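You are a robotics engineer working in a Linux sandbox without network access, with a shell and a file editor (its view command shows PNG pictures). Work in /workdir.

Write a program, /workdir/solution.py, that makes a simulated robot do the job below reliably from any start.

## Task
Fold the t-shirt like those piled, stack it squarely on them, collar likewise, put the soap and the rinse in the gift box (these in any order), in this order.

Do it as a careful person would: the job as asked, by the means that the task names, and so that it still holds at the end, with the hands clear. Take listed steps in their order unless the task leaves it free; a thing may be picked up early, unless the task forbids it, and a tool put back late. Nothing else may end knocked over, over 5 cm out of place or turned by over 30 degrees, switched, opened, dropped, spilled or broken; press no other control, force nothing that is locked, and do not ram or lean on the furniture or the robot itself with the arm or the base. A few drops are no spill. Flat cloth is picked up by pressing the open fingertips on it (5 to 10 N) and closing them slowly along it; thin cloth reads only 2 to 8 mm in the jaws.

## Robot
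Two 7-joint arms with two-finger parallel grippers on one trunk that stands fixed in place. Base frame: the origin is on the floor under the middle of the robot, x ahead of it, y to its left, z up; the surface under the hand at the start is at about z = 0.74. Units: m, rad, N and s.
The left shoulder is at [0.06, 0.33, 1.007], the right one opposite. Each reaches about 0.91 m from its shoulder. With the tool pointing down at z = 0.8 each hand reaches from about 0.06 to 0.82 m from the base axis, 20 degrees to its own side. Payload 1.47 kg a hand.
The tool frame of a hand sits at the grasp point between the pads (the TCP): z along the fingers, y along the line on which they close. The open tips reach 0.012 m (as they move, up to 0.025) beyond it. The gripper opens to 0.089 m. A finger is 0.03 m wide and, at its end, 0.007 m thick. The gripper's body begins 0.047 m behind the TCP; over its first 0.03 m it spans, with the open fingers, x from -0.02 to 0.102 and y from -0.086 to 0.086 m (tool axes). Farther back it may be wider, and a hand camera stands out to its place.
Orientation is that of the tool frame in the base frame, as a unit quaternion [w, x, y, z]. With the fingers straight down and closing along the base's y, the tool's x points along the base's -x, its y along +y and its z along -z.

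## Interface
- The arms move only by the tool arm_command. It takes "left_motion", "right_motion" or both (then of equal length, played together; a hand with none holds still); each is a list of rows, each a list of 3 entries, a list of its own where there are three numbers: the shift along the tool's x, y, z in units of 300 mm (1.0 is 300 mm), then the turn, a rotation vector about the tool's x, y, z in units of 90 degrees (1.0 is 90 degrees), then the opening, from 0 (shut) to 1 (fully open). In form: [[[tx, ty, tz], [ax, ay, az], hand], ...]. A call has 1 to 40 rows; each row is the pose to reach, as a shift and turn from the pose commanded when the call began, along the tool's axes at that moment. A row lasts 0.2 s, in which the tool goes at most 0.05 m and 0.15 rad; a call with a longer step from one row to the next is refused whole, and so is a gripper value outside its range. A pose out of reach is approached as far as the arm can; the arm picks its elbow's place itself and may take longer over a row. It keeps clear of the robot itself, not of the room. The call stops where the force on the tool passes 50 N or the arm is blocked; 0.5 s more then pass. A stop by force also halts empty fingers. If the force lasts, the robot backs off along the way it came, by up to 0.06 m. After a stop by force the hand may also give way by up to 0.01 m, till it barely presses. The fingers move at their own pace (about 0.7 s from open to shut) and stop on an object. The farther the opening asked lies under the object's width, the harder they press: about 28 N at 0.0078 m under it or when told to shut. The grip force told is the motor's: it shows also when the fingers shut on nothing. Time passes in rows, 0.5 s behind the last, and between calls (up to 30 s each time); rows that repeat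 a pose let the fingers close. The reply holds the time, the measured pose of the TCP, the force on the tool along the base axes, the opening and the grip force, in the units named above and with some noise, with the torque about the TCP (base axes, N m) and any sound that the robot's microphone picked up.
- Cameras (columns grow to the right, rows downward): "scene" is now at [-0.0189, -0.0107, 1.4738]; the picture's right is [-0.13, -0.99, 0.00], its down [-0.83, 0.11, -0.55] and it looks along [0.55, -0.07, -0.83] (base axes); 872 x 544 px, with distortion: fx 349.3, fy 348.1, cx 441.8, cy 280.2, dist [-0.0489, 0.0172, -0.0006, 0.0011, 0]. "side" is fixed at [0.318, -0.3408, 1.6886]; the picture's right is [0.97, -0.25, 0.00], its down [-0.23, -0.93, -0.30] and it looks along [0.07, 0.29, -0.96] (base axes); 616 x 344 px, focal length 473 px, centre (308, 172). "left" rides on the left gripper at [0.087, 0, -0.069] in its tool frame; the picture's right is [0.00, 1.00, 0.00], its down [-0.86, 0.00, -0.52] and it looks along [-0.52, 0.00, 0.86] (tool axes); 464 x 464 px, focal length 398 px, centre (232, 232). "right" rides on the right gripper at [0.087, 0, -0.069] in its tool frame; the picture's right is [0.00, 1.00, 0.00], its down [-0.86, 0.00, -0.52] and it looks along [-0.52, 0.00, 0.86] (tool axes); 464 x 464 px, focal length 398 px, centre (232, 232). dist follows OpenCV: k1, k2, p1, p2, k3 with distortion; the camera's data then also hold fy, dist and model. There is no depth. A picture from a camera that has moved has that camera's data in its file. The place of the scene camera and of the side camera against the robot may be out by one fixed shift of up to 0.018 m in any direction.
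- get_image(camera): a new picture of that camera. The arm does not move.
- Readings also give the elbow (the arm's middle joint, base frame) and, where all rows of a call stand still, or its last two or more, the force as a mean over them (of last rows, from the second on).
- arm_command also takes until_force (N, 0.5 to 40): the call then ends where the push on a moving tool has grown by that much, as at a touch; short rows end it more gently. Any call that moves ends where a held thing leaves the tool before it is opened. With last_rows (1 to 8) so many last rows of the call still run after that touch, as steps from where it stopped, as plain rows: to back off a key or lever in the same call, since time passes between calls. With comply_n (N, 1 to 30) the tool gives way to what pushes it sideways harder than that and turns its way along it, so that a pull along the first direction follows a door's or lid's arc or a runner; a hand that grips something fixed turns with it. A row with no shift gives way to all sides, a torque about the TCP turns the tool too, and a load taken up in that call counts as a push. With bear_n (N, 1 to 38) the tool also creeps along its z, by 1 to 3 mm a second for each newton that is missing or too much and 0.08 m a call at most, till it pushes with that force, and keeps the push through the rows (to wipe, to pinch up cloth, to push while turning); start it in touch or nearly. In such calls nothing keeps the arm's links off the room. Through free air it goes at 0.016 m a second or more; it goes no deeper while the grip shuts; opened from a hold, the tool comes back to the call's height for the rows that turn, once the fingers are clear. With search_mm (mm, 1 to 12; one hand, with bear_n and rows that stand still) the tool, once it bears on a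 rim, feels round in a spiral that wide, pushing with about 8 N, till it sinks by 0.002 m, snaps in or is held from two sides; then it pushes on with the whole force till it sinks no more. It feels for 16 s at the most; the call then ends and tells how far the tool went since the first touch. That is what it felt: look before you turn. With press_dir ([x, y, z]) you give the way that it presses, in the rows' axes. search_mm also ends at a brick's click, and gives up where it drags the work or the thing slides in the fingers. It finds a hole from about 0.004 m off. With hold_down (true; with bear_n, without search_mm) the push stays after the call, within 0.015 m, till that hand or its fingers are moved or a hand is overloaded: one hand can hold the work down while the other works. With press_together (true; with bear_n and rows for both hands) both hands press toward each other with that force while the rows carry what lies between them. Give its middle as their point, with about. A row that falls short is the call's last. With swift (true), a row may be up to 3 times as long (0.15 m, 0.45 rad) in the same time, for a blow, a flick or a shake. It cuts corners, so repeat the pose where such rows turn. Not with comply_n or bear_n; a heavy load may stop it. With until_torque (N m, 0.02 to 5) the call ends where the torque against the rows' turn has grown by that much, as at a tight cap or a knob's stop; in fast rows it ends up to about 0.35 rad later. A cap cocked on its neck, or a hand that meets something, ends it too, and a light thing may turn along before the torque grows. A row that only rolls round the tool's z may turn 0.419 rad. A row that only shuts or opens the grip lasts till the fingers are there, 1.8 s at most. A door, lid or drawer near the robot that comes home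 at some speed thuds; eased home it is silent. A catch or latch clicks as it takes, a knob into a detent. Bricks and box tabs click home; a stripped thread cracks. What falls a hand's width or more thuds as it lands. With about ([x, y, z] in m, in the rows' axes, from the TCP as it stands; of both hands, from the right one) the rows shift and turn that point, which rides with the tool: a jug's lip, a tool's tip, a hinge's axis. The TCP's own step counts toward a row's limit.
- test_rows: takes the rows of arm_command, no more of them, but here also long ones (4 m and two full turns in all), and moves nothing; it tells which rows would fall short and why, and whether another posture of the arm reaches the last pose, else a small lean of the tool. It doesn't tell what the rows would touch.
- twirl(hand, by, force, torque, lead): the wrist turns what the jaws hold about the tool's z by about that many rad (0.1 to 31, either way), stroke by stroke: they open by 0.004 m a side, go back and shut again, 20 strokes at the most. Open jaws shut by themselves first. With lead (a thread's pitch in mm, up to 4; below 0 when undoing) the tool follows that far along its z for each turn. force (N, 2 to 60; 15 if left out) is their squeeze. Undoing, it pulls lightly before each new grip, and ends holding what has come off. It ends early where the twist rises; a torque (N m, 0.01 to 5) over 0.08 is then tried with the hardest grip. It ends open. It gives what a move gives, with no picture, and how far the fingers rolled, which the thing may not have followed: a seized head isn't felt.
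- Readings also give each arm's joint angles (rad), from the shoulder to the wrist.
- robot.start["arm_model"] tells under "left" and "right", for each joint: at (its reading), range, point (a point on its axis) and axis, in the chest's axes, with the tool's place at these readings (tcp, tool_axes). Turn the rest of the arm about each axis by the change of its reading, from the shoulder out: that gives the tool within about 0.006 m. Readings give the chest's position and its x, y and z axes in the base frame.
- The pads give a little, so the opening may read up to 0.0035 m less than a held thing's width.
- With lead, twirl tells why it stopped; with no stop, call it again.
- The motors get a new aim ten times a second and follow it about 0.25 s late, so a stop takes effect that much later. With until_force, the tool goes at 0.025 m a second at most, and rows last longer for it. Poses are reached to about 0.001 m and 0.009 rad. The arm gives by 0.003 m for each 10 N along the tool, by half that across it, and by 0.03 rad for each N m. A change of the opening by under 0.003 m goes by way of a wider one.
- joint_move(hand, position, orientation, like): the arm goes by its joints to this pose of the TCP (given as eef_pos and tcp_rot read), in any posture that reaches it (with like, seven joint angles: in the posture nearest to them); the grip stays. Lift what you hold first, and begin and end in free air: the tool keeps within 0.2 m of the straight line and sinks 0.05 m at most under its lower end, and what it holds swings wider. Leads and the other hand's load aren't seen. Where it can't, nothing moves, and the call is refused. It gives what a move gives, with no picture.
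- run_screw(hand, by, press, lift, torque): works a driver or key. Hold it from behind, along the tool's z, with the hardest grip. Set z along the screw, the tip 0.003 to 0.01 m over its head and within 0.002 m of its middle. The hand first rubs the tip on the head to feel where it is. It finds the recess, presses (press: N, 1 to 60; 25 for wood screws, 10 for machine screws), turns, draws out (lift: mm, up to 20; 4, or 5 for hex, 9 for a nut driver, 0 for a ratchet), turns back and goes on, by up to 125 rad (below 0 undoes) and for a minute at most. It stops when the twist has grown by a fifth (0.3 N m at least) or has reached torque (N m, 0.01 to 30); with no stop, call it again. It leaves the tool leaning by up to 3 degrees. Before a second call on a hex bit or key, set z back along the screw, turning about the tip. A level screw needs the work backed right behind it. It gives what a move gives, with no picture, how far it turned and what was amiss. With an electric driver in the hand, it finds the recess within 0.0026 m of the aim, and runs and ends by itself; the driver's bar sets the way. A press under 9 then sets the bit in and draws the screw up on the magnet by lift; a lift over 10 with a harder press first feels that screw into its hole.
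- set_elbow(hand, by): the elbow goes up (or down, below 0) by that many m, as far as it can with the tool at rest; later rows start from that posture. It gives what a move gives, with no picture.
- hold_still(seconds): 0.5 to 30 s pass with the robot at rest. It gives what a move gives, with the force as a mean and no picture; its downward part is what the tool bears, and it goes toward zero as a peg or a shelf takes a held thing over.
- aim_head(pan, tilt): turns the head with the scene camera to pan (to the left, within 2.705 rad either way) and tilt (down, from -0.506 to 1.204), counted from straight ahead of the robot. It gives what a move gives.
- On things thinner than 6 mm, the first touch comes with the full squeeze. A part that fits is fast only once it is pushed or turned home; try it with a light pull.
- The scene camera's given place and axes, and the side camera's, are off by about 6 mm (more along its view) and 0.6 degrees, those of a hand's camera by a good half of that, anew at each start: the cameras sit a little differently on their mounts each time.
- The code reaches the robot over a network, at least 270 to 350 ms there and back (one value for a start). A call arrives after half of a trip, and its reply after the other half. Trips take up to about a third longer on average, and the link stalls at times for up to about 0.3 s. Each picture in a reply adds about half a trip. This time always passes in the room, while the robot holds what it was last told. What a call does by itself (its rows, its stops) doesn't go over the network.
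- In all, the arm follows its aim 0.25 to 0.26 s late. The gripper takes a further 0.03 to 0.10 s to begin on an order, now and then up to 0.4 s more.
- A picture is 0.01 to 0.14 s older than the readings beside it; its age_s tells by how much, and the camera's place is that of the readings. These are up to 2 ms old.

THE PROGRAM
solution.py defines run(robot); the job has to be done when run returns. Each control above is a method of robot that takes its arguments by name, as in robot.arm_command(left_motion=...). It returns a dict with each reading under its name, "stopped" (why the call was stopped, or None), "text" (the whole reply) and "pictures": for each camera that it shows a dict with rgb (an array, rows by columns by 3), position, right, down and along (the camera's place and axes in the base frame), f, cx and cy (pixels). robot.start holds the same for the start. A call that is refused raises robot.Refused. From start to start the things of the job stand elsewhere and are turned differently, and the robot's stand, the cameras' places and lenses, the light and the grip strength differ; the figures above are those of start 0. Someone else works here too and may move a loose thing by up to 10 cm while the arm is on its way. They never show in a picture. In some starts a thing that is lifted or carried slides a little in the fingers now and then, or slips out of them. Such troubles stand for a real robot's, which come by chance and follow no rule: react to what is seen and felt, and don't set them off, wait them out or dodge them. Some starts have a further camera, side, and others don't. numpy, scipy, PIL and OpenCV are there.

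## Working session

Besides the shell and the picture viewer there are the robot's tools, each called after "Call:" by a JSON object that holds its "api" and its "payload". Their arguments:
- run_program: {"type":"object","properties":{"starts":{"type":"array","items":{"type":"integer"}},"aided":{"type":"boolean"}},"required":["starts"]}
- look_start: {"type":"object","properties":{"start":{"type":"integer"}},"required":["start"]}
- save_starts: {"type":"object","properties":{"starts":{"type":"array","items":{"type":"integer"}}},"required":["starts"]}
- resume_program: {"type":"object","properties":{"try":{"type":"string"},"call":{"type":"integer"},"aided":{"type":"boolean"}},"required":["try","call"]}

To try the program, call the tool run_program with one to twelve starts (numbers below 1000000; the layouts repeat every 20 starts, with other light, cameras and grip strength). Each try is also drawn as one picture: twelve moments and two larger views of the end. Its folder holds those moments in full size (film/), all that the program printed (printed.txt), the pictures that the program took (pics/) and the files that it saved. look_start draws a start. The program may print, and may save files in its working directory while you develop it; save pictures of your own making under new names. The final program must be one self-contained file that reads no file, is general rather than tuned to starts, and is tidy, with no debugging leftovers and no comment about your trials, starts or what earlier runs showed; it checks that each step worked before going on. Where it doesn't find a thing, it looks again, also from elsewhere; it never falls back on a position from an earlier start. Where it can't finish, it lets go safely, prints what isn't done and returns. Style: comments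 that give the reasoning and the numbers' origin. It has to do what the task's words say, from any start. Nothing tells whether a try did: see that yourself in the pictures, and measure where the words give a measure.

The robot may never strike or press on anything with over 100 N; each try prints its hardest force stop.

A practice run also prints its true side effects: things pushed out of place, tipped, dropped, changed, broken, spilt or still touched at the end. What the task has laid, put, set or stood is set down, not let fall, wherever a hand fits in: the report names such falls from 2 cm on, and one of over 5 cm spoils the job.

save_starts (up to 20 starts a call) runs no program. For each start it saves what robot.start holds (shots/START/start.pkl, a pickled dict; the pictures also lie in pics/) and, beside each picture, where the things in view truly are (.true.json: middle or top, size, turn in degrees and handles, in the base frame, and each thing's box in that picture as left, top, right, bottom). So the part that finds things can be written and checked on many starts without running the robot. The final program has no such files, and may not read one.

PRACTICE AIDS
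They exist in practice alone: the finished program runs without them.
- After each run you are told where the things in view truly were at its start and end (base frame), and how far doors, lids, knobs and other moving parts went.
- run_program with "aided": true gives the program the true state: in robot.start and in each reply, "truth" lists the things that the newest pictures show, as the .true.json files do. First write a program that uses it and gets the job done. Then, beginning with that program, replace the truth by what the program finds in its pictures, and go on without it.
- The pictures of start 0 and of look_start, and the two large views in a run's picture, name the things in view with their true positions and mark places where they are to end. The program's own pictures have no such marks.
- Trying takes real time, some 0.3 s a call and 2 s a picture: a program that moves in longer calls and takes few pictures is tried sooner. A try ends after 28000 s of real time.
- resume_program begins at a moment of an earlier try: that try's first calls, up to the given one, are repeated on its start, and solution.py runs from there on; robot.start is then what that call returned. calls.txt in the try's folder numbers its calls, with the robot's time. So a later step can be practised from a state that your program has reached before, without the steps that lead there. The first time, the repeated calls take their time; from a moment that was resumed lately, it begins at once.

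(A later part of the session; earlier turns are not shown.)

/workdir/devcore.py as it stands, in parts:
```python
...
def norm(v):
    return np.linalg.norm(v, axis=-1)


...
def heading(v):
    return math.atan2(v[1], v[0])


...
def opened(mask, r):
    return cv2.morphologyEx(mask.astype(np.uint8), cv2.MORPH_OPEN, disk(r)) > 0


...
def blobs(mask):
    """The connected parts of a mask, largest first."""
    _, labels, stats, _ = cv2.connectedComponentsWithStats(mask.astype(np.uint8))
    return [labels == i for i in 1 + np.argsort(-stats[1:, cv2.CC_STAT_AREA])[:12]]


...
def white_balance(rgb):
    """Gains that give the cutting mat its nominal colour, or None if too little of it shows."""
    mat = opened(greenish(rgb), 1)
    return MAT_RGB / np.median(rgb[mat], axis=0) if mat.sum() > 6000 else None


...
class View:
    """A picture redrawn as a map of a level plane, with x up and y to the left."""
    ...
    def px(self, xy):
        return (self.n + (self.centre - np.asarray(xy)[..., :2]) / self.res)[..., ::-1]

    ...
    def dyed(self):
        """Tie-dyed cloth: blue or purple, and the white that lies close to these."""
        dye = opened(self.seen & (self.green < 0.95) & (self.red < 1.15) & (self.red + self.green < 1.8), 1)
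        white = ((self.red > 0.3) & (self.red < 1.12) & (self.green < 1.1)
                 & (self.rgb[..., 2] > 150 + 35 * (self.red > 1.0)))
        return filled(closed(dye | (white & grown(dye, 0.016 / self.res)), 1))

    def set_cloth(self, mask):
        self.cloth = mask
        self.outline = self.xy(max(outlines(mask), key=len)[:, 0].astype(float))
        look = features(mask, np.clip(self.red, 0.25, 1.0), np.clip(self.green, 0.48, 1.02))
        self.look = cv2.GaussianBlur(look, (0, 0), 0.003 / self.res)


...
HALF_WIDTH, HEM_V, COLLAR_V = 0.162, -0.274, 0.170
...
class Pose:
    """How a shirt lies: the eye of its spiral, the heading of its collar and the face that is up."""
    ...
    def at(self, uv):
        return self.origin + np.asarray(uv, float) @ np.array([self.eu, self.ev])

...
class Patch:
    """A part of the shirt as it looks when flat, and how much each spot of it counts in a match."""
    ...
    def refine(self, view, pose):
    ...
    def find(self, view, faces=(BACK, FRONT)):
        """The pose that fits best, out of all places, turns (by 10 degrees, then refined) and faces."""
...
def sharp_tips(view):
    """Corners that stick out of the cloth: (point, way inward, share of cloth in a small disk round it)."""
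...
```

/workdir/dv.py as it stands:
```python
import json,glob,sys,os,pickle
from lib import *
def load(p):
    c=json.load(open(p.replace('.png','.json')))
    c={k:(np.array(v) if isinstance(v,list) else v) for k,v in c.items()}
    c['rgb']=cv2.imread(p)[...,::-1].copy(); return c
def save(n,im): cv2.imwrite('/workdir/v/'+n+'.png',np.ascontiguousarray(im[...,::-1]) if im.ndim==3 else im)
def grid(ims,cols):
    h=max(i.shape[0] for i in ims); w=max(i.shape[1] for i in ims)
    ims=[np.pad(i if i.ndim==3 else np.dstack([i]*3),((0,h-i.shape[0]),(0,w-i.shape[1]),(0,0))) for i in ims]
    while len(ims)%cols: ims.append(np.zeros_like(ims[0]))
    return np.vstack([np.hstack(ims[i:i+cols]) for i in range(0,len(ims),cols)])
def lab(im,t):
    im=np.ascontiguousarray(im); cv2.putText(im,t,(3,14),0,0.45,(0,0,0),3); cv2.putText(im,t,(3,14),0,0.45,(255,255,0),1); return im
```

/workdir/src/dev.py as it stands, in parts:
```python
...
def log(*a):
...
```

View /workdir/v/b.png

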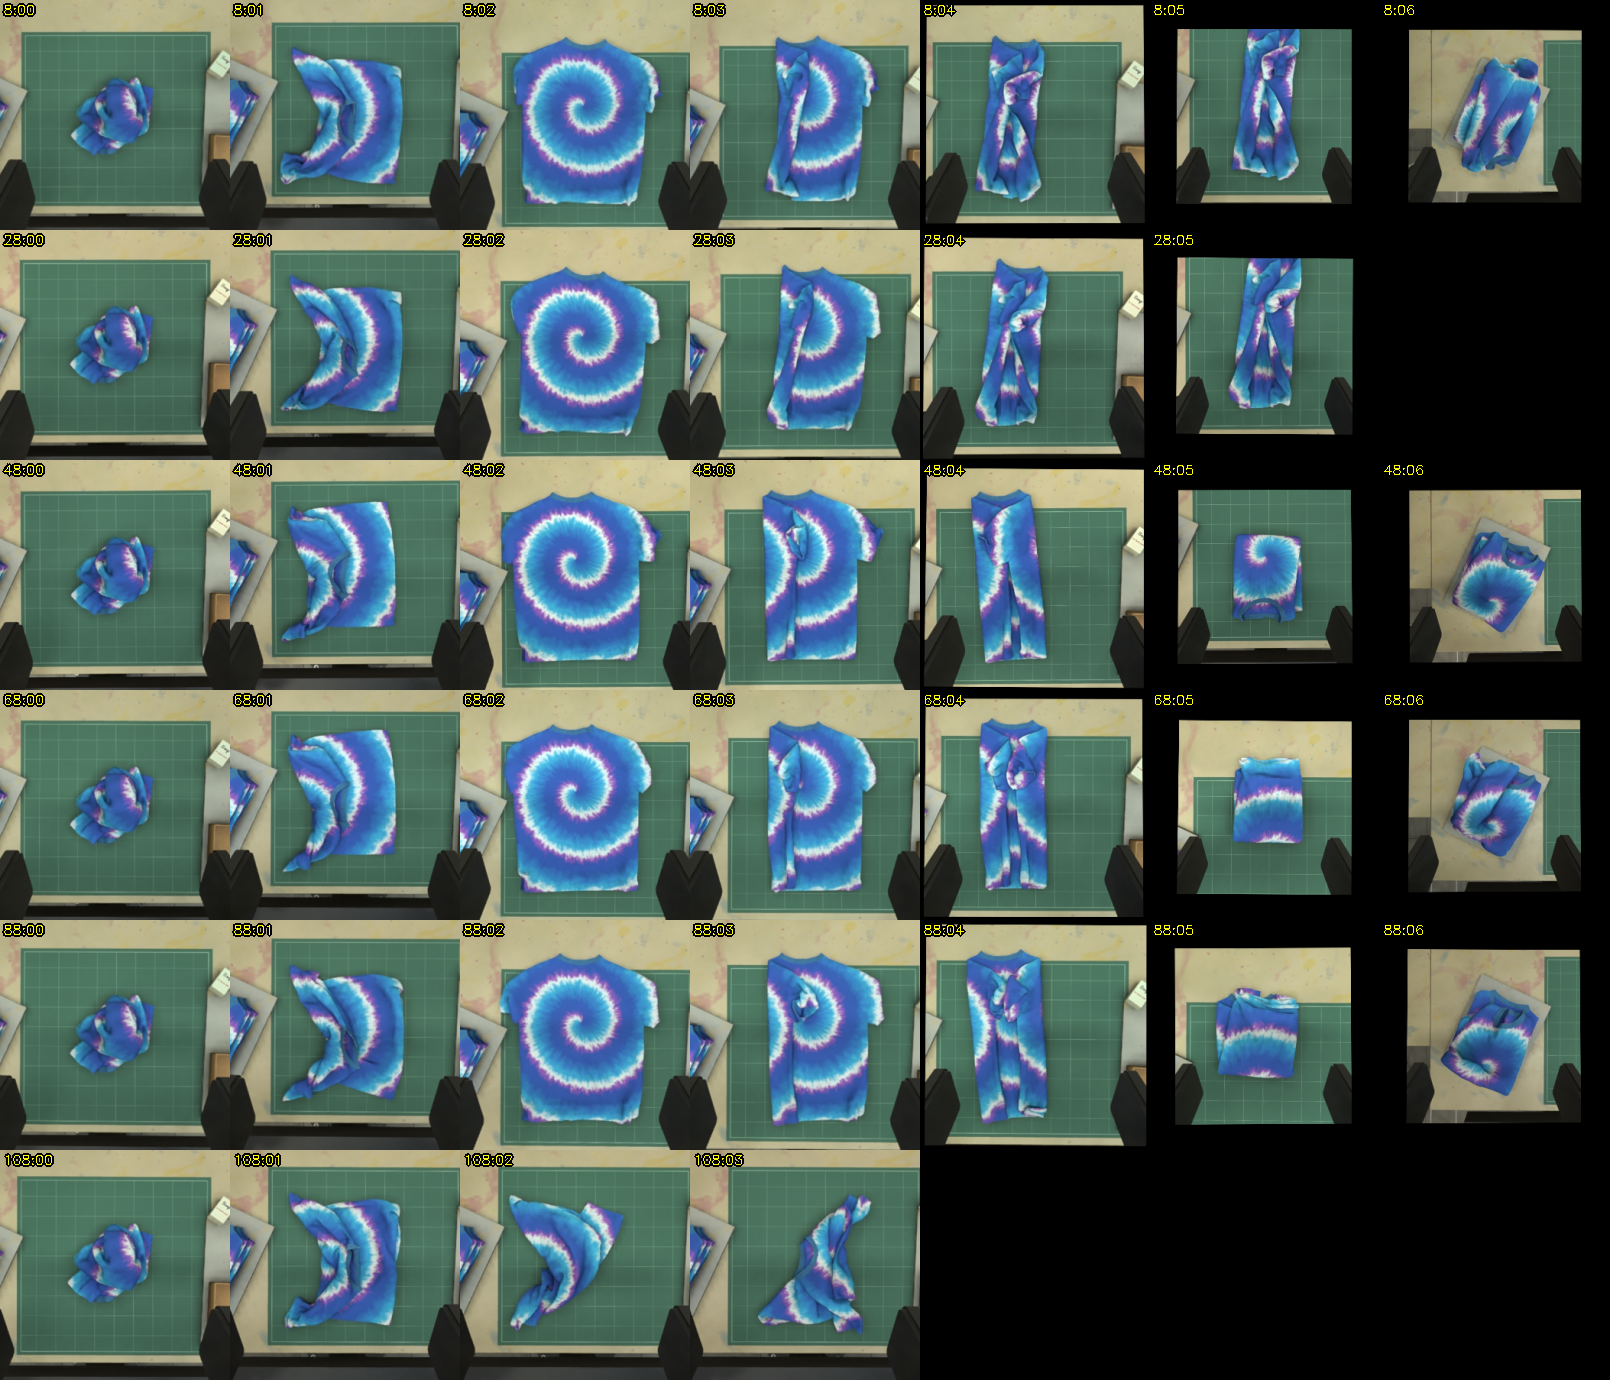

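View /workdir/v/a.png

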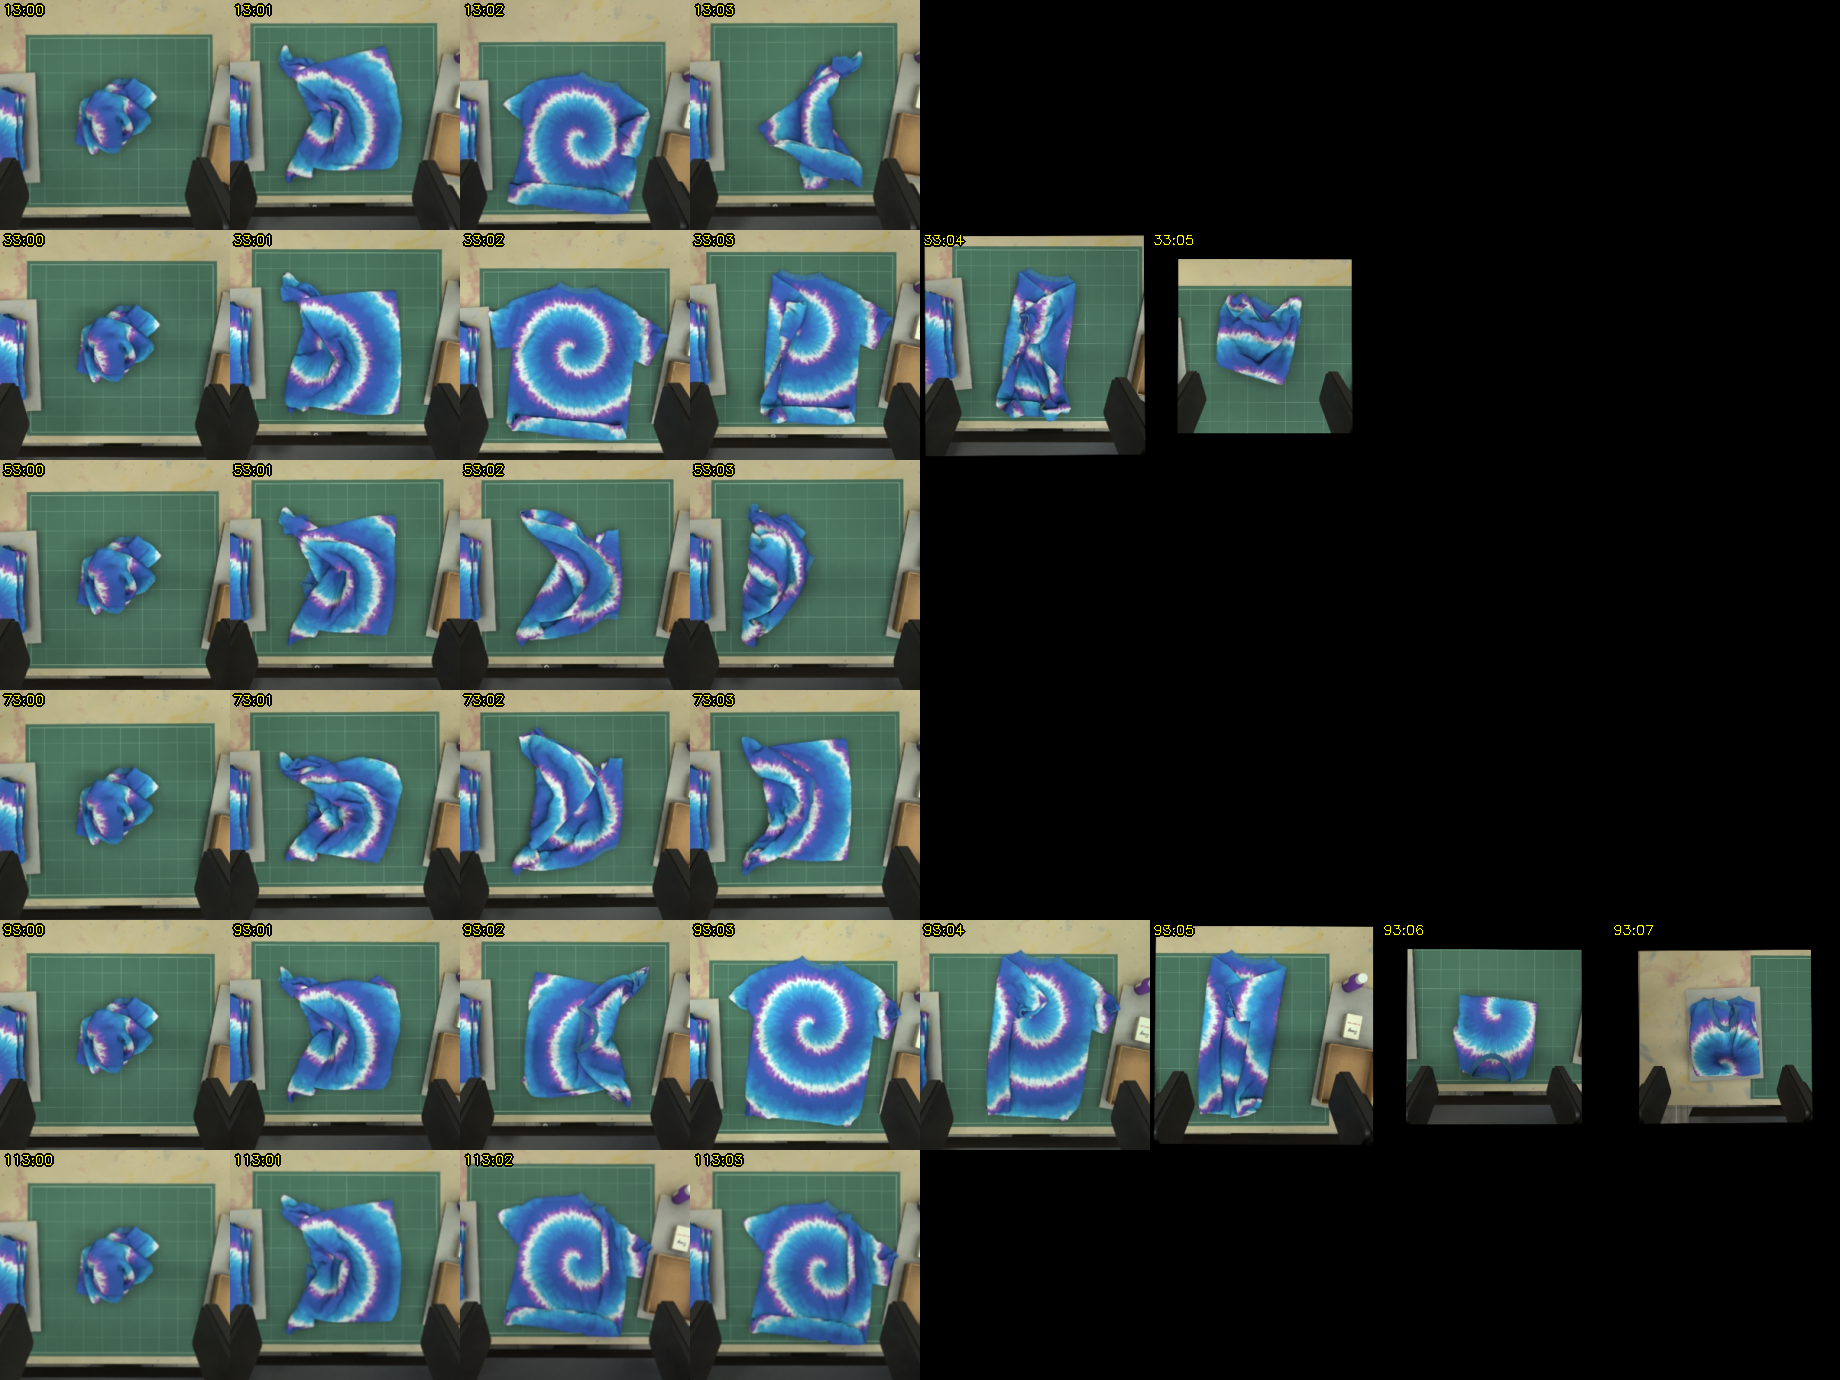

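```bash
cd /workdir; for s in 108 53 73 93 13; do echo == $s; grep -E "^fit|^tips|^hem|plan" runs/006_start$s/log.txt | sed 's/np.float64//g; s/array//g' | cut -c1-200 | head -9; done; echo; grep -vE "look|view" runs/006_start113/log.txt | sed 's/np.float64//g; s/array//g; s/, /,/g; s/ e=[0-9.]*//g' | tail -22 | cut -c1-220
```

```text
== 108
fit Pose([0.5337, -0.1235],280.9,1,misfit 0.826) Pose([0.6369, 0.0488],30.0,1,misfit 0.528) 0.0314
tips ((([0.411, 0.088]), ([-0.092, -0.996]), 0.36119940876960754), (([ 0.533, -0.132]), ([-0.538,  0.843]), 0.3678656220436096))
lay plan [(0.55), (0.26), (0.35), (0.49)] ('left', 'right') 0
fit Pose([0.4619, 0.1068],81.5,-1,misfit 0.579) Pose([0.4447, 0.1207],87.6,1,misfit 0.335) 0.075184
tips ((([0.268, 0.178]), ([ 0.597, -0.802]), 0.24489432573318481), (([ 0.582, -0.122]), ([-0.499,  0.867]), 0.40044277906417847))
lay plan [(0.6), (0.29), (5.12), (5.35)] ('left', 'right') 0
fit Pose([0.4292, 0.1048],160.9,-1,misfit 0.680) Pose([0.3271, 0.1209],165.6,1,misfit 0.360) 0.056164
tips ((([0.256, 0.17 ]), ([0.986, 0.168]), 0.2505123019218445), (([ 0.558, -0.108]), ([-0.41 ,  0.912]), 0.33805617690086365))
lay plan [(0.72), (0.41), (0.4), (0.62)] ('left', 'right') 3.141592653589793
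== 53
fit Pose([0.3868, 0.1249],100.7,1,misfit 0.831) Pose([0.5975, 0.1689],43.1,-1,misfit 0.533) 0.030951999999999997
tips ((([0.389, 0.134]), ([ 0.481, -0.877]), 0.35243678092956543), (([ 0.509, -0.086]), ([0.111, 0.994]), 0.35491010546684265))
lay plan [(0.62), (0.3), (0.38), (0.52)] ('left', 'right') 0
fit Pose([0.3587, 0.0737],167.4,1,misfit 0.539) Pose([0.4705, 0.1773],79.5,1,misfit 0.367) 0.077196
tips ((([0.244, 0.168]), ([ 0.883, -0.47 ]), 0.2519374191761017), (([ 0.586, -0.11 ]), ([-0.789,  0.615]), 0.350340336561203))
lay plan [(0.6), (0.29), (0.95), (0.63)] ('left', 'right') 0
fit Pose([0.412, 0.0266],257.1,1,misfit 0.642) Pose([0.3224, 0.1612],135.5,1,misfit 0.394) 0.064232
tips ((([0.242, 0.16 ]), ([ 0.995, -0.099]), 0.29185211658477783), (([ 0.548, -0.092]), ([-0.805,  0.593]), 0.3286222219467163))
lay plan [(0.65), (0.36), (0.44), (0.66)] ('left', 'right') 0
== 73
fit Pose([0.3832, 0.1295],101.7,1,misfit 0.836) Pose([0.5945, 0.1762],43.3,-1,misfit 0.537) 0.030119999999999997
tips ((([0.387, 0.138]), ([ 0.47 , -0.883]), 0.3513885736465454), (([ 0.511, -0.078]), ([-0.1  ,  0.995]), 0.36891382932662964))
lay plan [(0.61), (0.29), (0.37), (0.51)] ('left', 'right') 0
fit Pose([0.4168, 0.0438],256.4,-1,misfit 0.587) Pose([0.3303, 0.1],157.0,-1,misfit 0.401) 0.06729199999999999
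tips ((([0.282, 0.174]), ([ 0.808, -0.59 ]), 0.305184543132782), (([ 0.534, -0.11 ]), ([-0.757,  0.654]), 0.3558758795261383))
lay plan [(0.58), (0.26), (0.37), (0.59)] ('left', 'right') 0
fit Pose([0.498, 0.0514],5.2,1,misfit 0.590) Pose([0.3412, 0.1726],137.7,1,misfit 0.324) 0.074776
tips ((([0.244, 0.176]), ([ 0.983, -0.182]), 0.27994483709335327), (([ 0.552, -0.102]), ([-0.753,  0.657]), 0.3482438921928406))
lay plan [(0.71), (0.4), (0.47), (0.69)] ('left', 'right') 0
== 93
fit Pose([0.3859, 0.1294],101.7,1,misfit 0.840) Pose([0.2827, -0.0484],211.5,1,misfit 0.538) 0.029599999999999998
tips ((([ 0.507, -0.078]), ([0.114, 0.994]), 0.3580547571182251), (([0.389, 0.136]), ([ 0.523, -0.852]), 0.3591029644012451))
lay plan [(0.38), (0.52), (0.62), (0.31)] ('right', 'left') 3.141592653589793
fit Pose([0.4056, 0.1246],100.1,-1,misfit 0.556) Pose([0.4056, 0.1295],103.0,-1,misfit 0.335) 0.07588
tips ((([0.608, 0.186]), ([-0.923, -0.386]), 0.22564952075481415), (([0.252, 0.158]), ([0.991, 0.133]), 0.29432547092437744))
lay plan [(2.79), (7.01), (0.29), (0.47)] ('left', 'right') 3.141592653589793
fit Pose([0.4009, -0.003],171.0,1,misfit 0.533) Pose([0.3906, -0.1044],258.6,1,misfit 0.208) 0.0808
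hem [(([0.594, 0.124]), ([-0.977,  0.212]), ([-0.212, -0.977])), (([0.308, 0.16 ]), ([ 0.981, -0.196]), ([-0.196, -0.981]))] Pose([0.53, 0.01],-5.7,1,misfit 0.000)
lay plan [(2.81), (15.44), (15.62), (15.48), (15.37)] ('left', 'right') -1.6707963267948966
== 13
fit Pose([0.384, 0.1297],109.5,1,misfit 0.841) Pose([0.5957, 0.1791],43.4,-1,misfit 0.540) 0.029404
tips ((([0.389, 0.14 ]), ([ 0.447, -0.895]), 0.36119940876960754), (([ 0.505, -0.074]), ([0.133, 0.991]), 0.3734835982322693))
lay plan [(0.62), (0.3), (0.38), (0.52)] ('left', 'right') 0
fit Pose([0.3938, 0.1289],105.8,-1,misfit 0.506) Pose([0.3946, 0.1332],105.3,-1,misfit 0.202) 0.08115599999999999
hem [(([ 0.61 , -0.084]), ([-0.959, -0.284]), ([-0.284,  0.959])), (([ 0.314, -0.116]), ([0.999, 0.052]), ([-0.052,  0.999]))] Pose([0.53, 0.01],-5.7,1,misfit 0.000)
lay plan [(1.0), (15.67), (15.38), (15.38), (15.44)] ('left', 'right') -1.6707963267948966
fit Pose([0.4217, -0.0066],348.0,1,misfit 0.311) Pose([0.4332, 0.1025],73.7,1,misfit 0.293) 0.10997599999999999
tips ((([0.51 , 0.201]), ([-0.127, -0.992]), 0.34652435779571533), (([ 0.23 , -0.127]), ([0.569, 0.822]), 0.3937765955924988))
lay plan [(4.44), (8.6), (0.3), (0.53)] ('left', 'right') 3.141592653589793

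lay plan [(1.01),(15.67),(15.38),(15.4),(15.36)] ('left','right') -1.6707963267948966
c=0.06[  336s t=48.7] over  l:[0.575,-0.093,0.871] y=1.78 l=[0.0,0.0] g=0.0406 F=[-0.4,-0.3,-0.6] r:[0.336,-0.105,0.871] y=1.61 l=[0.0,0.0] g=0.0395 F=[0.0,0.0,-0.8]
c=0.06[  364s t=50.9] down  l:[0.575,-0.093,0.75] y=1.78 l=[0.0,0.0] g=0.0406 F=[0.1,-0.4,0.3] r:[0.336,-0.105,0.75] y=1.61 l=[0.0,0.0] g=0.0390 F=[0.1,-0.7,0.9]
c=0.06[  475s t=54.5] pinch  l:[0.575,-0.094,0.742] y=1.77 l=[-0.01,0.0] g=0.0040 F=[-3.3,0.2,5.9] r:[0.34,-0.104,0.745] y=1.60 l=[0.0,0.0] g=0.0060 F=[0.7,-1.0,8.0]
c=0.06[  568s t=58.3] lift  l:[0.48,0.135,1.16] y=3.04 l=[0.0,0.0] g=0.0040 F=[-0.1,-2.6,-0.7] r:[0.456,-0.103,1.16] y=3.04 l=[0.0,0.0] g=0.0051 F=[-0.5,1.5,-0.9]
c=0.12[  588s t=59.8] stretch STOP SHORT l:[0.477,0.139,1.158] y=3.04 l=[0.0,-0.0] g=0.0040 F=[-0.6,-3.5,-0.6] r:[0.456,-0.106,1.156] y=3.04 l=[-0.01,0.01] g=0.0051 F=[0.0,2.7,0.3]
   > stopped in row 1 (left hand): the force on the tool changed by as much as was asked; the commanded pose now lies on the row's line,as far along as the tool got
c=0.09[  633s t=63.4] fling  l:[0.281,0.154,0.75] y=3.04 l=[0.08,0.13] g=0.0040 F=[0.9,-2.9,0.7] r:[0.257,-0.082,0.75] y=3.04 l=[0.0,0.0] g=0.0051 F=[0.9,2.9,2.5]
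c=0.09[  684s t=66.2] release  l:[0.281,0.154,0.87] y=3.04 l=[0.08,0.13] g=0.0398 F=[0.3,-0.3,-0.2] r:[0.257,-0.082,0.87] y=3.04 l=[0.0,0.0] g=0.0399 F=[-0.6,0.8,-0.8]
fit Pose([0.428,-0.0283],348.8,1,misfit 0.353) Pose([0.5103,-0.0093],-5.1,-1,misfit 0.285) 0.109692
tips ((([ 0.375,-0.197]),([0.856,0.517]),0.31491291522979736),(([0.545,0.183]),([-0.368,-0.93 ]),0.33880993723869324))
lay plan [(0.3),(0.55),(0.62),(0.33)] ('right','left') 0
c=0.21[  710s t=78.6] over  l:[0.54,0.169,0.871] y=4.34 l=[0.0,0.0] g=0.0396 F=[0.6,0.5,0.7] r:[0.388,-0.189,0.871] y=3.68 l=[0.0,0.0] g=0.0397 F=[1.5,0.9,0.9]
c=0.24[  716s t=80.1] down STOP SHORT l:[0.543,0.173,0.775] y=4.34 l=[-0.01,0.01] g=0.0391 F=[-1.4,0.1,0.3] r:[0.389,-0.194,0.783] y=3.69 l=[-0.01,-0.01] g=0.0401 F=[-0.7,0.8,2.7]
   > stops so far: 1,the hardest at 50 N
   > stopped in row 3 (right hand): the force on the tool passed its limit at 50 N (the readings are from after the stop); the commanded pose is now the measured one
c=0.25[  722s t=82.5] pinch  SHORT l:[0.543,0.173,0.762] y=4.34 l=[-0.01,0.01] g=0.0003 F=[0.5,0.5,0.1] r:[0.39,-0.193,0.78] y=3.69 l=[-0.01,-0.01] g=0.0000 F=[-0.4,1.0,3.1]
   > stops so far: 1,the hardest at 50 N
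c=0.25[  728s t=84.7] release  l:[0.543,0.173,0.882] y=4.34 l=[-0.01,0.01] g=0.0400 F=[-0.1,-0.1,0.1] r:[0.39,-0.193,0.9] y=3.69 l=[-0.01,-0.01] g=0.0400 F=[0.1,0.3,-0.5]
   > stops so far: 1,the hardest at 50 N
   > stops so far: 1,the hardest at 50 N
fit Pose([0.4285,-0.0279],349.0,1,misfit 0.352) Pose([0.5108,-0.0096],-5.2,-1,misfit 0.287) 0.10957599999999999
```

```bash
cd /workdir; cat > lg.sh <<'EOF'
grep -vE "\] look|^view|\] over|\] travel" /workdir/runs/$1/log.txt | sed 's/np.float64//g; s/array//g; s/, /,/g; s/ e=[0-9.]*//g; s/l=\[-*0.0,-*0.0\] //g; s/l:\[0.4,0.4,1.0\][^r]*r:/r:/; s/r:\[0.4,-0.4,1.0\].*//' | cut -c1-${2:-200}
EOF
sh lg.sh 006_start33 | tail -n +10 | head -24; sh lg.sh 006_start48 | tail -32
```

```text
c=0.03[  214s t=31.9] lay  l:[0.264,0.16,0.752] y=3.06 l=[0.08,0.13] g=0.0032 F=[0.3,-0.2,0.9] r:[0.596,0.16,0.752] y=5.61 l=[0.15,0.0] g=0.0032 F=[-0.9,0.4,0.4]
c=0.08[  247s t=34.7] release  l:[0.264,0.16,0.872] y=3.06 l=[0.08,0.13] g=0.0404 F=[0.5,-0.4,-0.1] r:[0.596,0.16,0.872] y=5.61 l=[0.15,0.0] g=0.0404 F=[0.8,-0.4,-0.2]
fit Pose([0.4039,0.1423],91.5,-1,misfit 0.438) Pose([0.4038,0.1447],91.8,-1,misfit 0.077) 0.091348
hem [(([ 0.57 ,-0.114]),([-0.998,-0.07 ]),([-0.07 , 0.998])),(([ 0.254,-0.12 ]),([ 1.   ,-0.013]),([0.013,1.   ]))] Pose([0.53,0.01],-5.7,1,misfit 0.000)
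lay plan [(1.02),(15.68),(15.39),(15.37),(15.3)] ('left','right') -1.6707963267948966
c=0.07[  271s t=48.6] down  l:[0.544,-0.104,0.75] y=1.64 g=0.0400 F=[0.5,-0.4,-0.7] r:[0.279,-0.108,0.75] y=1.56 g=0.0391 F=[0.6,-0.2,-0.4]
c=0.08[  299s t=50.8] pinch  l:[0.543,-0.105,0.743] y=1.64 g=0.0034 F=[-1.4,0.1,6.6] r:[0.281,-0.108,0.743] y=1.56 l=[0.01,-0.0] g=0.0040 F=[1.5,-0.8,5.1]
c=0.08[  383s t=55.4] lift  l:[0.481,0.141,1.16] y=3.04 g=0.0034 F=[0.1,-0.4,-0.5] r:[0.456,-0.108,1.16] y=3.04 g=0.0037 F=[-0.9,1.2,0.2]
c=0.13[  423s t=57.0] stretch STOP SHORT l:[0.483,0.147,1.158] y=3.04 g=0.0034 F=[-0.5,-2.0,-0.9] r:[0.455,-0.116,1.157] y=3.04 l=[-0.01,0.0] g=0.0037 F=[-0.1,2.8,-0.3]
   > stopped in row 1 (left hand): the force on the tool changed by as much as was asked; the commanded pose now lies on the row's line,as far along as the tool got
c=0.10[  524s t=60.5] fling  l:[0.282,0.164,0.75] y=3.04 l=[0.08,0.13] g=0.0034 F=[0.8,-2.1,-0.8] r:[0.257,-0.091,0.75] y=3.04 g=0.0037 F=[0.4,2.1,0.7]
c=0.10[  571s t=62.9] release  l:[0.282,0.164,0.87] y=3.04 l=[0.08,0.13] g=0.0394 F=[-0.4,-0.1,-0.8] r:[0.257,-0.091,0.87] y=3.04 g=0.0396 F=[-0.1,-0.9,1.3]
fit Pose([0.4718,0.0186],354.7,1,misfit 0.165) Pose([0.5443,0.0864],52.6,-1,misfit 0.298) 0.134692
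flat Pose([0.4718,0.0186],354.7,1,misfit 0.165) 
   u: {-0.24: [-63.0,135.0],-0.18: [-159.0,160.0],-0.12: [-161.0,160.0],-0.06: [-162.0,160.0],0: [-212.0,218.0],0.06: [-230.0,244.0],0.11: [-181.0,161.0]} 
   v: {-0.14: [-229.0,131.0],-0.07: [-230.0,159.0],0: [-234.0,157.0],0.07: [-235.0,153.0],0.14: [-230.0,125.0]}
fold plan 0.24 ('right','left') [([0.28 ,0.193]),([0.556,0.242])] [([0.269,0.071]),([ 0.531,-0.027])]
c=0.02[  609s t=75.5] down  l:[0.555,0.23,0.75] y=1.48 l=[0.01,0.12] g=0.0402 F=[0.5,0.0,0.3] r:[0.279,0.181,0.75] y=4.62 l=[0.01,0.06] g=0.0402 F=[-0.3,0.0,-0.2]
c=0.05[  654s t=78.8] pinch  l:[0.556,0.232,0.749] y=1.48 l=[0.01,0.13] g=0.0030 F=[-1.5,0.0,6.4] r:[0.283,0.181,0.743] y=4.62 l=[0.01,0.05] g=0.0039 F=[-0.8,-0.6,6.2]
c=0.05[  724s t=82.3] fold  SHORT l:[0.537,0.043,0.815] y=1.48 l=[0.04,0.47] g=0.0030 F=[-0.2,0.4,-0.4] r:[0.27,0.1,0.769] y=4.62 l=[0.04,0.51] g=0.0039 F=[0.9,-0.6,-0.1]
   > left hand out of reach,approached as far as the arm can: row 8 (row 8: joint 1 at its end (1 is at the shoulder); short by 0.02 m and 0.035 rad)
c=0.06[  781s t=84.8] release  SHORT l:[0.537,0.043,0.836] y=1.49 l=[0.05,0.46] g=0.0299 F=[-0.4,-0.5,-0.4] r:[0.27,0.1,0.799] y=4.62 l=[0.05,0.51] g=0.0300 F=[0.7,0.2,0.1]
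   > left hand out of reach,approached as far as the arm can: row 2 (row 2: joint 1 at its end (1 is at the shoulder); short by 0.01 m and 0.0 rad)
side 1 Pose([0.4657,0.0236],356.8,1,misfit 0.205) 
   v: {-0.14: [-268.0,138.0],-0.07: [-264.0,170.0],0: [-265.0,162.0],0.07: [-265.0,164.0],0.14: [-271.0,136.0]}
fold plan 0.08 ('right','left') [([0.306,0.158]),([0.566,0.212])] [([0.309,0.054]),([0.572,0.016])]
c=0.03[  686s t=80.2] down  l:[0.567,0.198,0.75] y=3.17 g=0.0400 F=[0.8,-0.6,0.5] r:[0.306,0.144,0.75] y=3.17 g=0.0399 F=[-0.6,1.0,0.9]
c=0.05[  843s t=86.7] pinch  l:[0.568,0.196,0.744] y=3.17 g=0.0040 F=[-1.3,0.0,6.4] r:[0.308,0.144,0.743] y=3.17 g=0.0045 F=[-0.5,-1.5,6.4]
c=0.03[  903s t=90.5] fold  l:[0.572,0.032,0.752] y=3.17 g=0.0040 F=[-0.1,-0.4,0.6] r:[0.309,0.07,0.752] y=3.17 g=0.0045 F=[0.7,0.3,0.7]
c=0.01[  942s t=94.3] sweep  l:[0.573,-0.013,0.876] y=3.17 g=0.0250 F=[1.0,0.1,-0.1] r:[0.31,0.025,0.876] y=3.17 g=0.0245 F=[0.3,0.0,-0.2]
side 1 Pose([0.5489,0.0295],2.3,1,misfit 0.063) 
   u: {-0.24: [-82.0,152.0],-0.18: [-82.0,157.0],-0.12: [-80.0,161.0],-0.06: [-81.0,162.0],0: [-79.0,214.0],0.06: [-78.0,236.0],0.11: [-78.0,190.0]} 
   v: {-0.14: [nan,nan],-0.07: [-269.0,169.0],0: [-266.0,163.0],0.07: [-269.0,168.0],0.14: [-272.0,137.0]}
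fold plan 0.11 ('left','right') [([ 0.305,-0.132]),([ 0.605,-0.204])] [([ 0.301,-0.02 ]),([0.593,0.077])]
c=0.05[  965s t=105.0] down  l:[0.305,-0.118,0.75] y=3.18 g=0.0404 F=[0.8,-0.5,-0.7] r:[0.604,-0.19,0.75] y=3.18 g=0.0396 F=[0.9,-0.5,0.4]
c=0.08[  983s t=107.1] pinch  l:[0.304,-0.12,0.743] y=3.19 g=0.0035 F=[-1.0,1.0,6.2] r:[0.607,-0.19,0.743] y=3.19 g=0.0032 F=[-0.2,0.4,6.3]
c=0.03[ 1024s t=110.8] fold  l:[0.301,-0.036,0.752] y=3.18 g=0.0035 F=[-0.6,-0.5,2.5] r:[0.594,0.061,0.752] y=3.18 l=[0.0,0.15] g=0.0032 F=[0.5,-1.4,8.3]
c=0.02[ 1064s t=115.2] sweep  l:[0.299,0.009,0.876] y=3.18 g=0.0244 F=[1.1,0.2,0.6] r:[0.592,0.106,0.876] y=3.18 l=[0.0,0.15] g=0.0253 F=[0.0,0.3,-1.0]
side 2 Pose([0.5489,0.0295],2.3,1,misfit 0.063) 
   u: {-0.24: [-68.0,94.0],-0.18: [-72.0,94.0],-0.12: [-75.0,92.0],-0.06: [-79.0,89.0],0: [-81.0,83.0],0.06: [-82.0,80.0],0.11: [-84.0,78.0]} 
   v: {-0.14: [nan,nan],-0.07: [-274.0,171.0],0: [-272.0,160.0],0.07: [-269.0,162.0],0.14: [nan,nan]}
fold plan 0.38 ('left','right') [([0.717,0.098]),([ 0.711,-0.038])] [([0.278,0.08 ]),([ 0.295,-0.055])]
c=0.04[ 1083s t=126.3] down  l:[0.703,0.098,0.755] y=4.75 g=0.0399 F=[-0.1,0.3,0.3] r:[0.697,-0.039,0.755] y=1.61 l=[-0.0,0.06] g=0.0397 F=[0.3,1.0,0.2]
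c=0.04[ 1101s t=128.9] pinch  l:[0.704,0.096,0.744] y=4.75 g=0.0021 F=[-0.6,-0.7,6.1] r:[0.697,-0.039,0.743] y=1.61 l=[-0.0,0.06] g=0.0040 F=[-0.8,0.9,5.8]
c=0.03[ 1151s t=134.3] fold  l:[0.294,0.081,0.758] y=4.75 g=0.0021 F=[0.5,0.3,1.3] r:[0.311,-0.055,0.758] y=1.61 l=[0.08,0.13] g=0.0037 F=[1.1,0.5,1.8]
c=0.05[ 1183s t=137.3] sweep  l:[0.249,0.079,0.882] y=4.75 g=0.0253 F=[-0.4,0.3,0.2] r:[0.266,-0.056,0.882] y=1.61 l=[0.08,0.13] g=0.0247 F=[-0.1,-0.7,-1.1]
half Pose([0.5489,0.0295],2.3,1,misfit 0.063) 
   u: {-0.24: [-86.0,95.0],-0.18: [-83.0,96.0],-0.12: [-81.0,96.0],-0.06: [-74.0,96.0],0: [nan,nan],0.06: [nan,nan],0.11: [nan,nan]} 
   v: {-0.14: [nan,nan],-0.07: [-280.0,-51.0],0: [-272.0,-56.0],0.07: [-281.0,-60.0],0.14: [nan,nan]}
carry plan 0.06 Pose([0.3791,0.0148],178.6,-1,misfit 0.000) 0.21658232938667576
c=0.24[ 1198s t=145.3] down  l:[0.475,0.012,0.763] y=1.55 g=0.0495 F=[0.1,0.0,0.8] 
c=0.27[ 1285s t=148.5] pinch  SHORT l:[0.475,0.014,0.748] y=1.55 l=[-0.01,-0.0] g=0.0077 F=[-0.7,0.2,6.8] 
c=0.22[ 1346s t=152.5] lift  l:[0.336,0.016,1.04] y=1.55 g=0.0072 F=[-0.1,-0.9,-1.5] 
c=0.22[ 1439s t=158.3] carry  l:[0.526,0.324,1.04] y=4.28 g=0.0064 F=[0.0,-0.1,0.3] 
c=0.50[ 1486s t=161.3] lay  l:[0.355,0.404,0.819] y=4.28 g=0.0064 F=[2.2,-1.5,5.6] 
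c=0.49[ 1537s t=164.7] release  l:[0.355,0.404,0.939] y=4.28 g=0.0394 F=[0.1,0.7,-0.2] 
```

```bash
cd /workdir; python - <<'EOF'
import pickle,numpy as np
s=pickle.load(open('shots/13/start.pkl','rb'))
for h in ('left','right'):
    m=s['arm_model'][h]
    print(h,type(m), m.keys() if isinstance(m,dict) else '')
    for j in (m['joints'] if 'joints' in m else m): print('  ',j)
    print({k:v for k,v in m.items() if k!='joints'})
EOF
head -30 runs/006_start33/calls.txt | cut -c1-200; ls runs/006_start33/film
```

```text
left <class 'dict'> dict_keys(['at', 'range', 'point', 'axis', 'slides', 'tcp', 'tool_axes'])
   at
   range
   point
   axis
   slides
   tcp
   tool_axes
{'at': [0.33388, 0.21712, 0.34331, 1.52123, -0.07348, 1.41599, -2.46057], 'range': [[-3.05433, 3.05433], [-2.02458, 2.05949], [-3.05433, 3.05433], [-0.05236, 3.15905], [-3.05433, 3.05433], [-1.65806, 3.10669], [-3.05433, 3.05433]], 'point': [[0.06, 0.33, 0.0], [0.06, 0.33, 0.0], [0.1196, 0.3093, 0.2861], [0.1595, 0.2768, 0.2755], [0.4352, 0.0607, 0.299], [0.4352, 0.0607, 0.299], [0.4943, 0.0128, 0.2021]], 'axis': [[0.0, 0.0, -1.0], [0.3276, 0.9448, 0.0], [-0.2035, 0.0706, -0.9765], [0.6191, 0.782, -0.0725], [-0.7677, 0.622, 0.1541], [0.6296, 0.777, 0.0], [0.0, 0.0001, 1.0]], 'slides': [False, False, False, False, False, False, False], 'tcp': [0.4943, 0.0128, 0.0523], 'tool_axes': [[-1.0, 0.0, 0.0], [0.0, 1.0, -0.0001], [0.0, -0.0001, -1.0]]}
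right <class 'dict'> dict_keys(['at', 'range', 'point', 'axis', 'slides', 'tcp', 'tool_axes'])
   at
   range
   point
   axis
   slides
   tcp
   tool_axes
{'at': [-1.14808, -0.37612, 0.58189, 1.97641, 0.20403, 1.4858, 2.52514], 'range': [[-3.05433, 3.05433], [-2.02458, 2.05949], [-3.05433, 3.05433], [-0.05236, 3.15905], [-3.05433, 3.05433], [-1.65806, 3.10669], [-3.05433, 3.05433]], 'point': [[0.06, -0.33, 0.0], [0.06, -0.33, 0.0], [0.0159, -0.2319, 0.2725], [0.0589, -0.2572, 0.2886], [0.3517, -0.4455, 0.3351], [0.3517, -0.4455, 0.3351], [0.4137, -0.4894, 0.2381]], 'axis': [[0.0, 0.0, 1.0], [0.912, 0.4102, 0.0], [-0.1507, 0.3349, 0.9301], [0.5521, 0.8089, -0.2019], [0.813, -0.5761, -0.085], [0.5782, 0.8159, 0.0], [0.0, 0.0001, -1.0]], 'slides': [False, False, False, False, False, False, False], 'tcp': [0.4137, -0.4894, 0.0883], 'tool_axes': [[-1.0, 0.0, 0.0], [0.0, 1.0, 0.0001], [0.0, 0.0001, -1.0]]}
1 1.4 s aim_head
2 6.0 s arm_command
3 6.3 s get_image
4 9.2 s arm_command
5 9.5 s get_image
6 16.5 s arm_command
7 18.0 s arm_command
8 21.1 s arm_command
9 24.8 s arm_command
10 28.1 s arm_command
11 31.9 s arm_command
12 34.7 s arm_command
13 39.3 s arm_command
14 39.7 s get_image
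15 47.0 s arm_command
16 48.6 s arm_command
17 50.8 s arm_command
18 55.4 s arm_command
19 57.0 s arm_command
20 60.5 s arm_command
21 62.9 s arm_command
22 66.7 s arm_command
23 67.0 s get_image
24 73.4 s arm_command
25 75.5 s arm_command
26 78.8 s arm_command
27 79.1 s get_image
28 79.6 s get_image
29 82.3 s arm_command
30 82.5 s get_image
00_0s.png
01_6s.png
02_25s.png
03_39s.png
04_55s.png
05_67s.png
06_79s.png
07_95s.png
08_112s.png
09_126s.png
10_142s.png
11_151s.png
```

View /workdir/runs/006_start33/film.png

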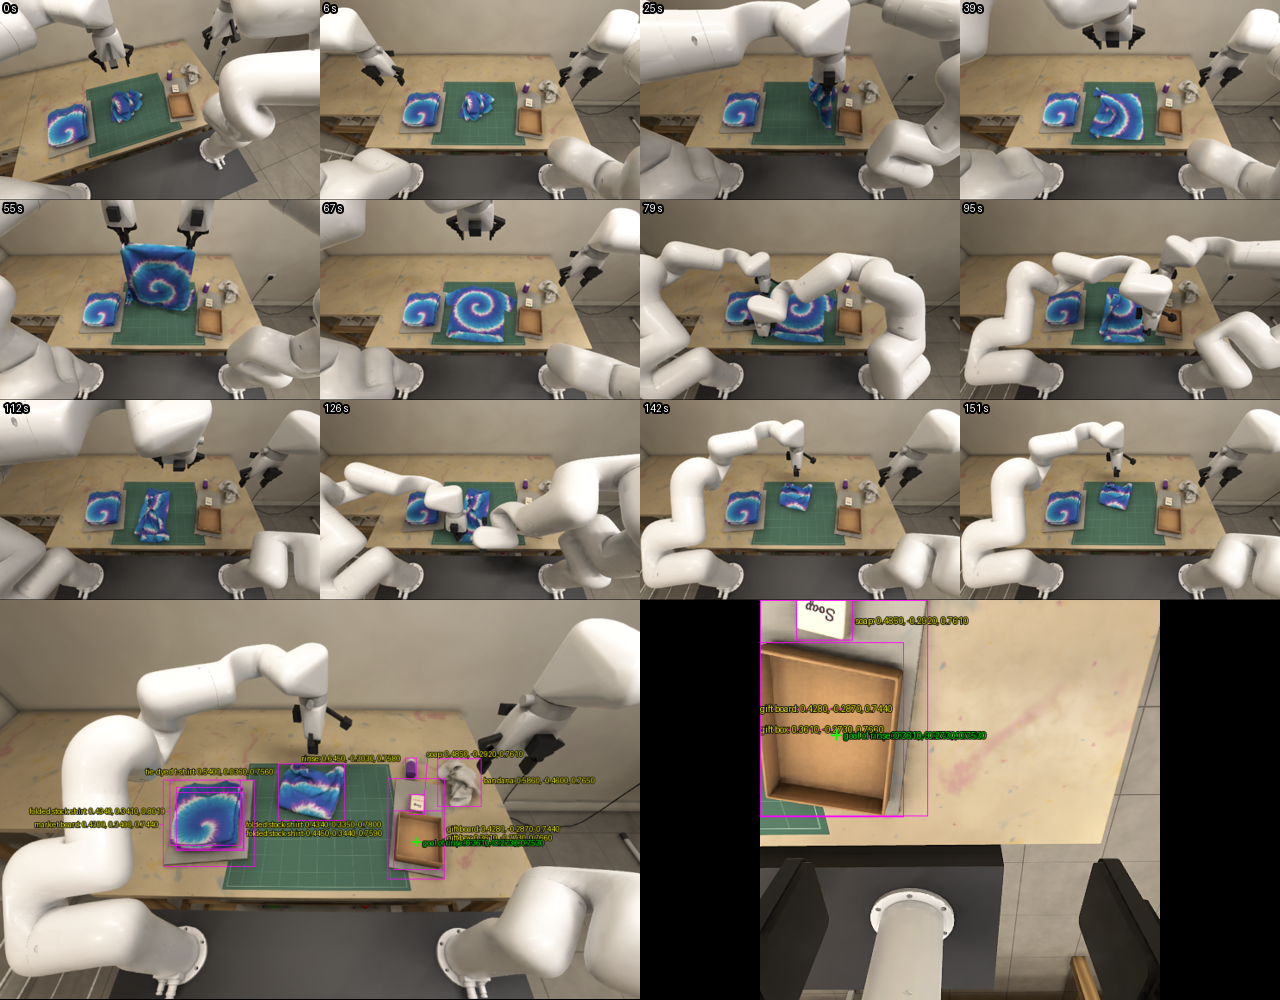

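```bash
cd /workdir; cat > data.py <<'EOF'
from devcore import *
import dv,glob
from dv import save,grid,lab
def getview(f,pile=None):
    cam,c,z=pickle.load(open(f,'rb')); v=View(cam,c,z=z); m=opened(v.dyed(),1)
    parts=blobs(m); parts=[p for p in parts if p.sum()*v.res**2>0.004]
    v.set_cloth(min(parts,key=lambda p:norm(v.grid[p].mean(0)-c))); return v
def oldview(f):
    cam=dv.load(f); cam['gain']=white_balance(cam['rgb']); v=View(cam,[0.45,0.03]); parts=[p for p in blobs(opened(v.dyed(),1)) if p.sum()*v.res**2>0.004]
    v.set_cloth(min(parts,key=lambda p:norm(v.grid[p].mean(0)-v.centre))); return v
def img(v): return np.clip(v.rgb,0,255).astype(np.uint8).copy()
def pt(v,p): return tuple(np.round(v.px(p)).astype(int).tolist())
EOF
cat > t6.py <<'EOF'
from data import *
def corner_patch(side):
    c=np.array([side*HALF_WIDTH,HEM_V])
    return Patch(c+[-side*0.03,0.025],0.10,lambda u,v:np.exp(-((u-c[0]+side*0.03)**2/(2*0.05**2)+(v-c[1]-0.015)**2/(2*0.035**2))))
CP={s:corner_patch(s) for s in(-1,1)}
HEM=Patch((0,-0.24),0.20,lambda u,v:np.clip((-0.16-v)/0.06,0,1))
fs=[f'runs/006_start{s}/view01.pkl' for s in (8,28,48,68,88,108,13,33,53,73,93,113)]+[f'runs/006_start{s}/view0{k}.pkl' for s,k in ((108,2),(108,3),(13,2),(13,3),(53,2),(53,3),(73,2),(73,3),(93,2),(113,2),(8,0),(13,0))]
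ims=[]
for f in fs:
    v=getview(f); im=img(v); h=HEM.find(v)
    cv2.polylines(im,[np.round(v.px(h.at(np.array([(-.162,-.2),(-.162,HEM_V),(.162,HEM_V),(.162,-.2)])))).astype(np.int32)],False,(255,255,0),1)
    for p,inw,sh in sharp_tips(v):
        res=[]
        for s in(-1,1):
            for face in(1,-1):
                c=np.array([s*HALF_WIDTH,HEM_V]); p0=Pose((0,0),0,face); d=heading(p0.at((-s,1)))
                q=Pose(p,heading(inw)-d,face); q=CP[s].refine(v,Pose(q.at(-c),q.angle,face)); res.append((q.misfit,s,face,q))
        res.sort(key=lambda r:r[0]); m,s,face,q=res[0]
        cv2.circle(im,pt(v,p),3,(255,0,0),-1)
        if m<0.3: cv2.putText(im,f'{m:.2f} {s}{"B" if face>0 else "F"} {res[1][0]:.2f}',(pt(v,p)[0]-40,pt(v,p)[1]-5),0,0.42,(255,255,255) if m>0.15 else (255,60,60),1)
    ims.append(lab(im[35:-35,35:-35],f[14:-4]+f' {h.misfit:.2f} {h.face}'))
save('a',grid(ims,6))
EOF
time python t6.py
```

```text
real	0m27.353s
user	0m27.388s
sys	0m0.132s
```

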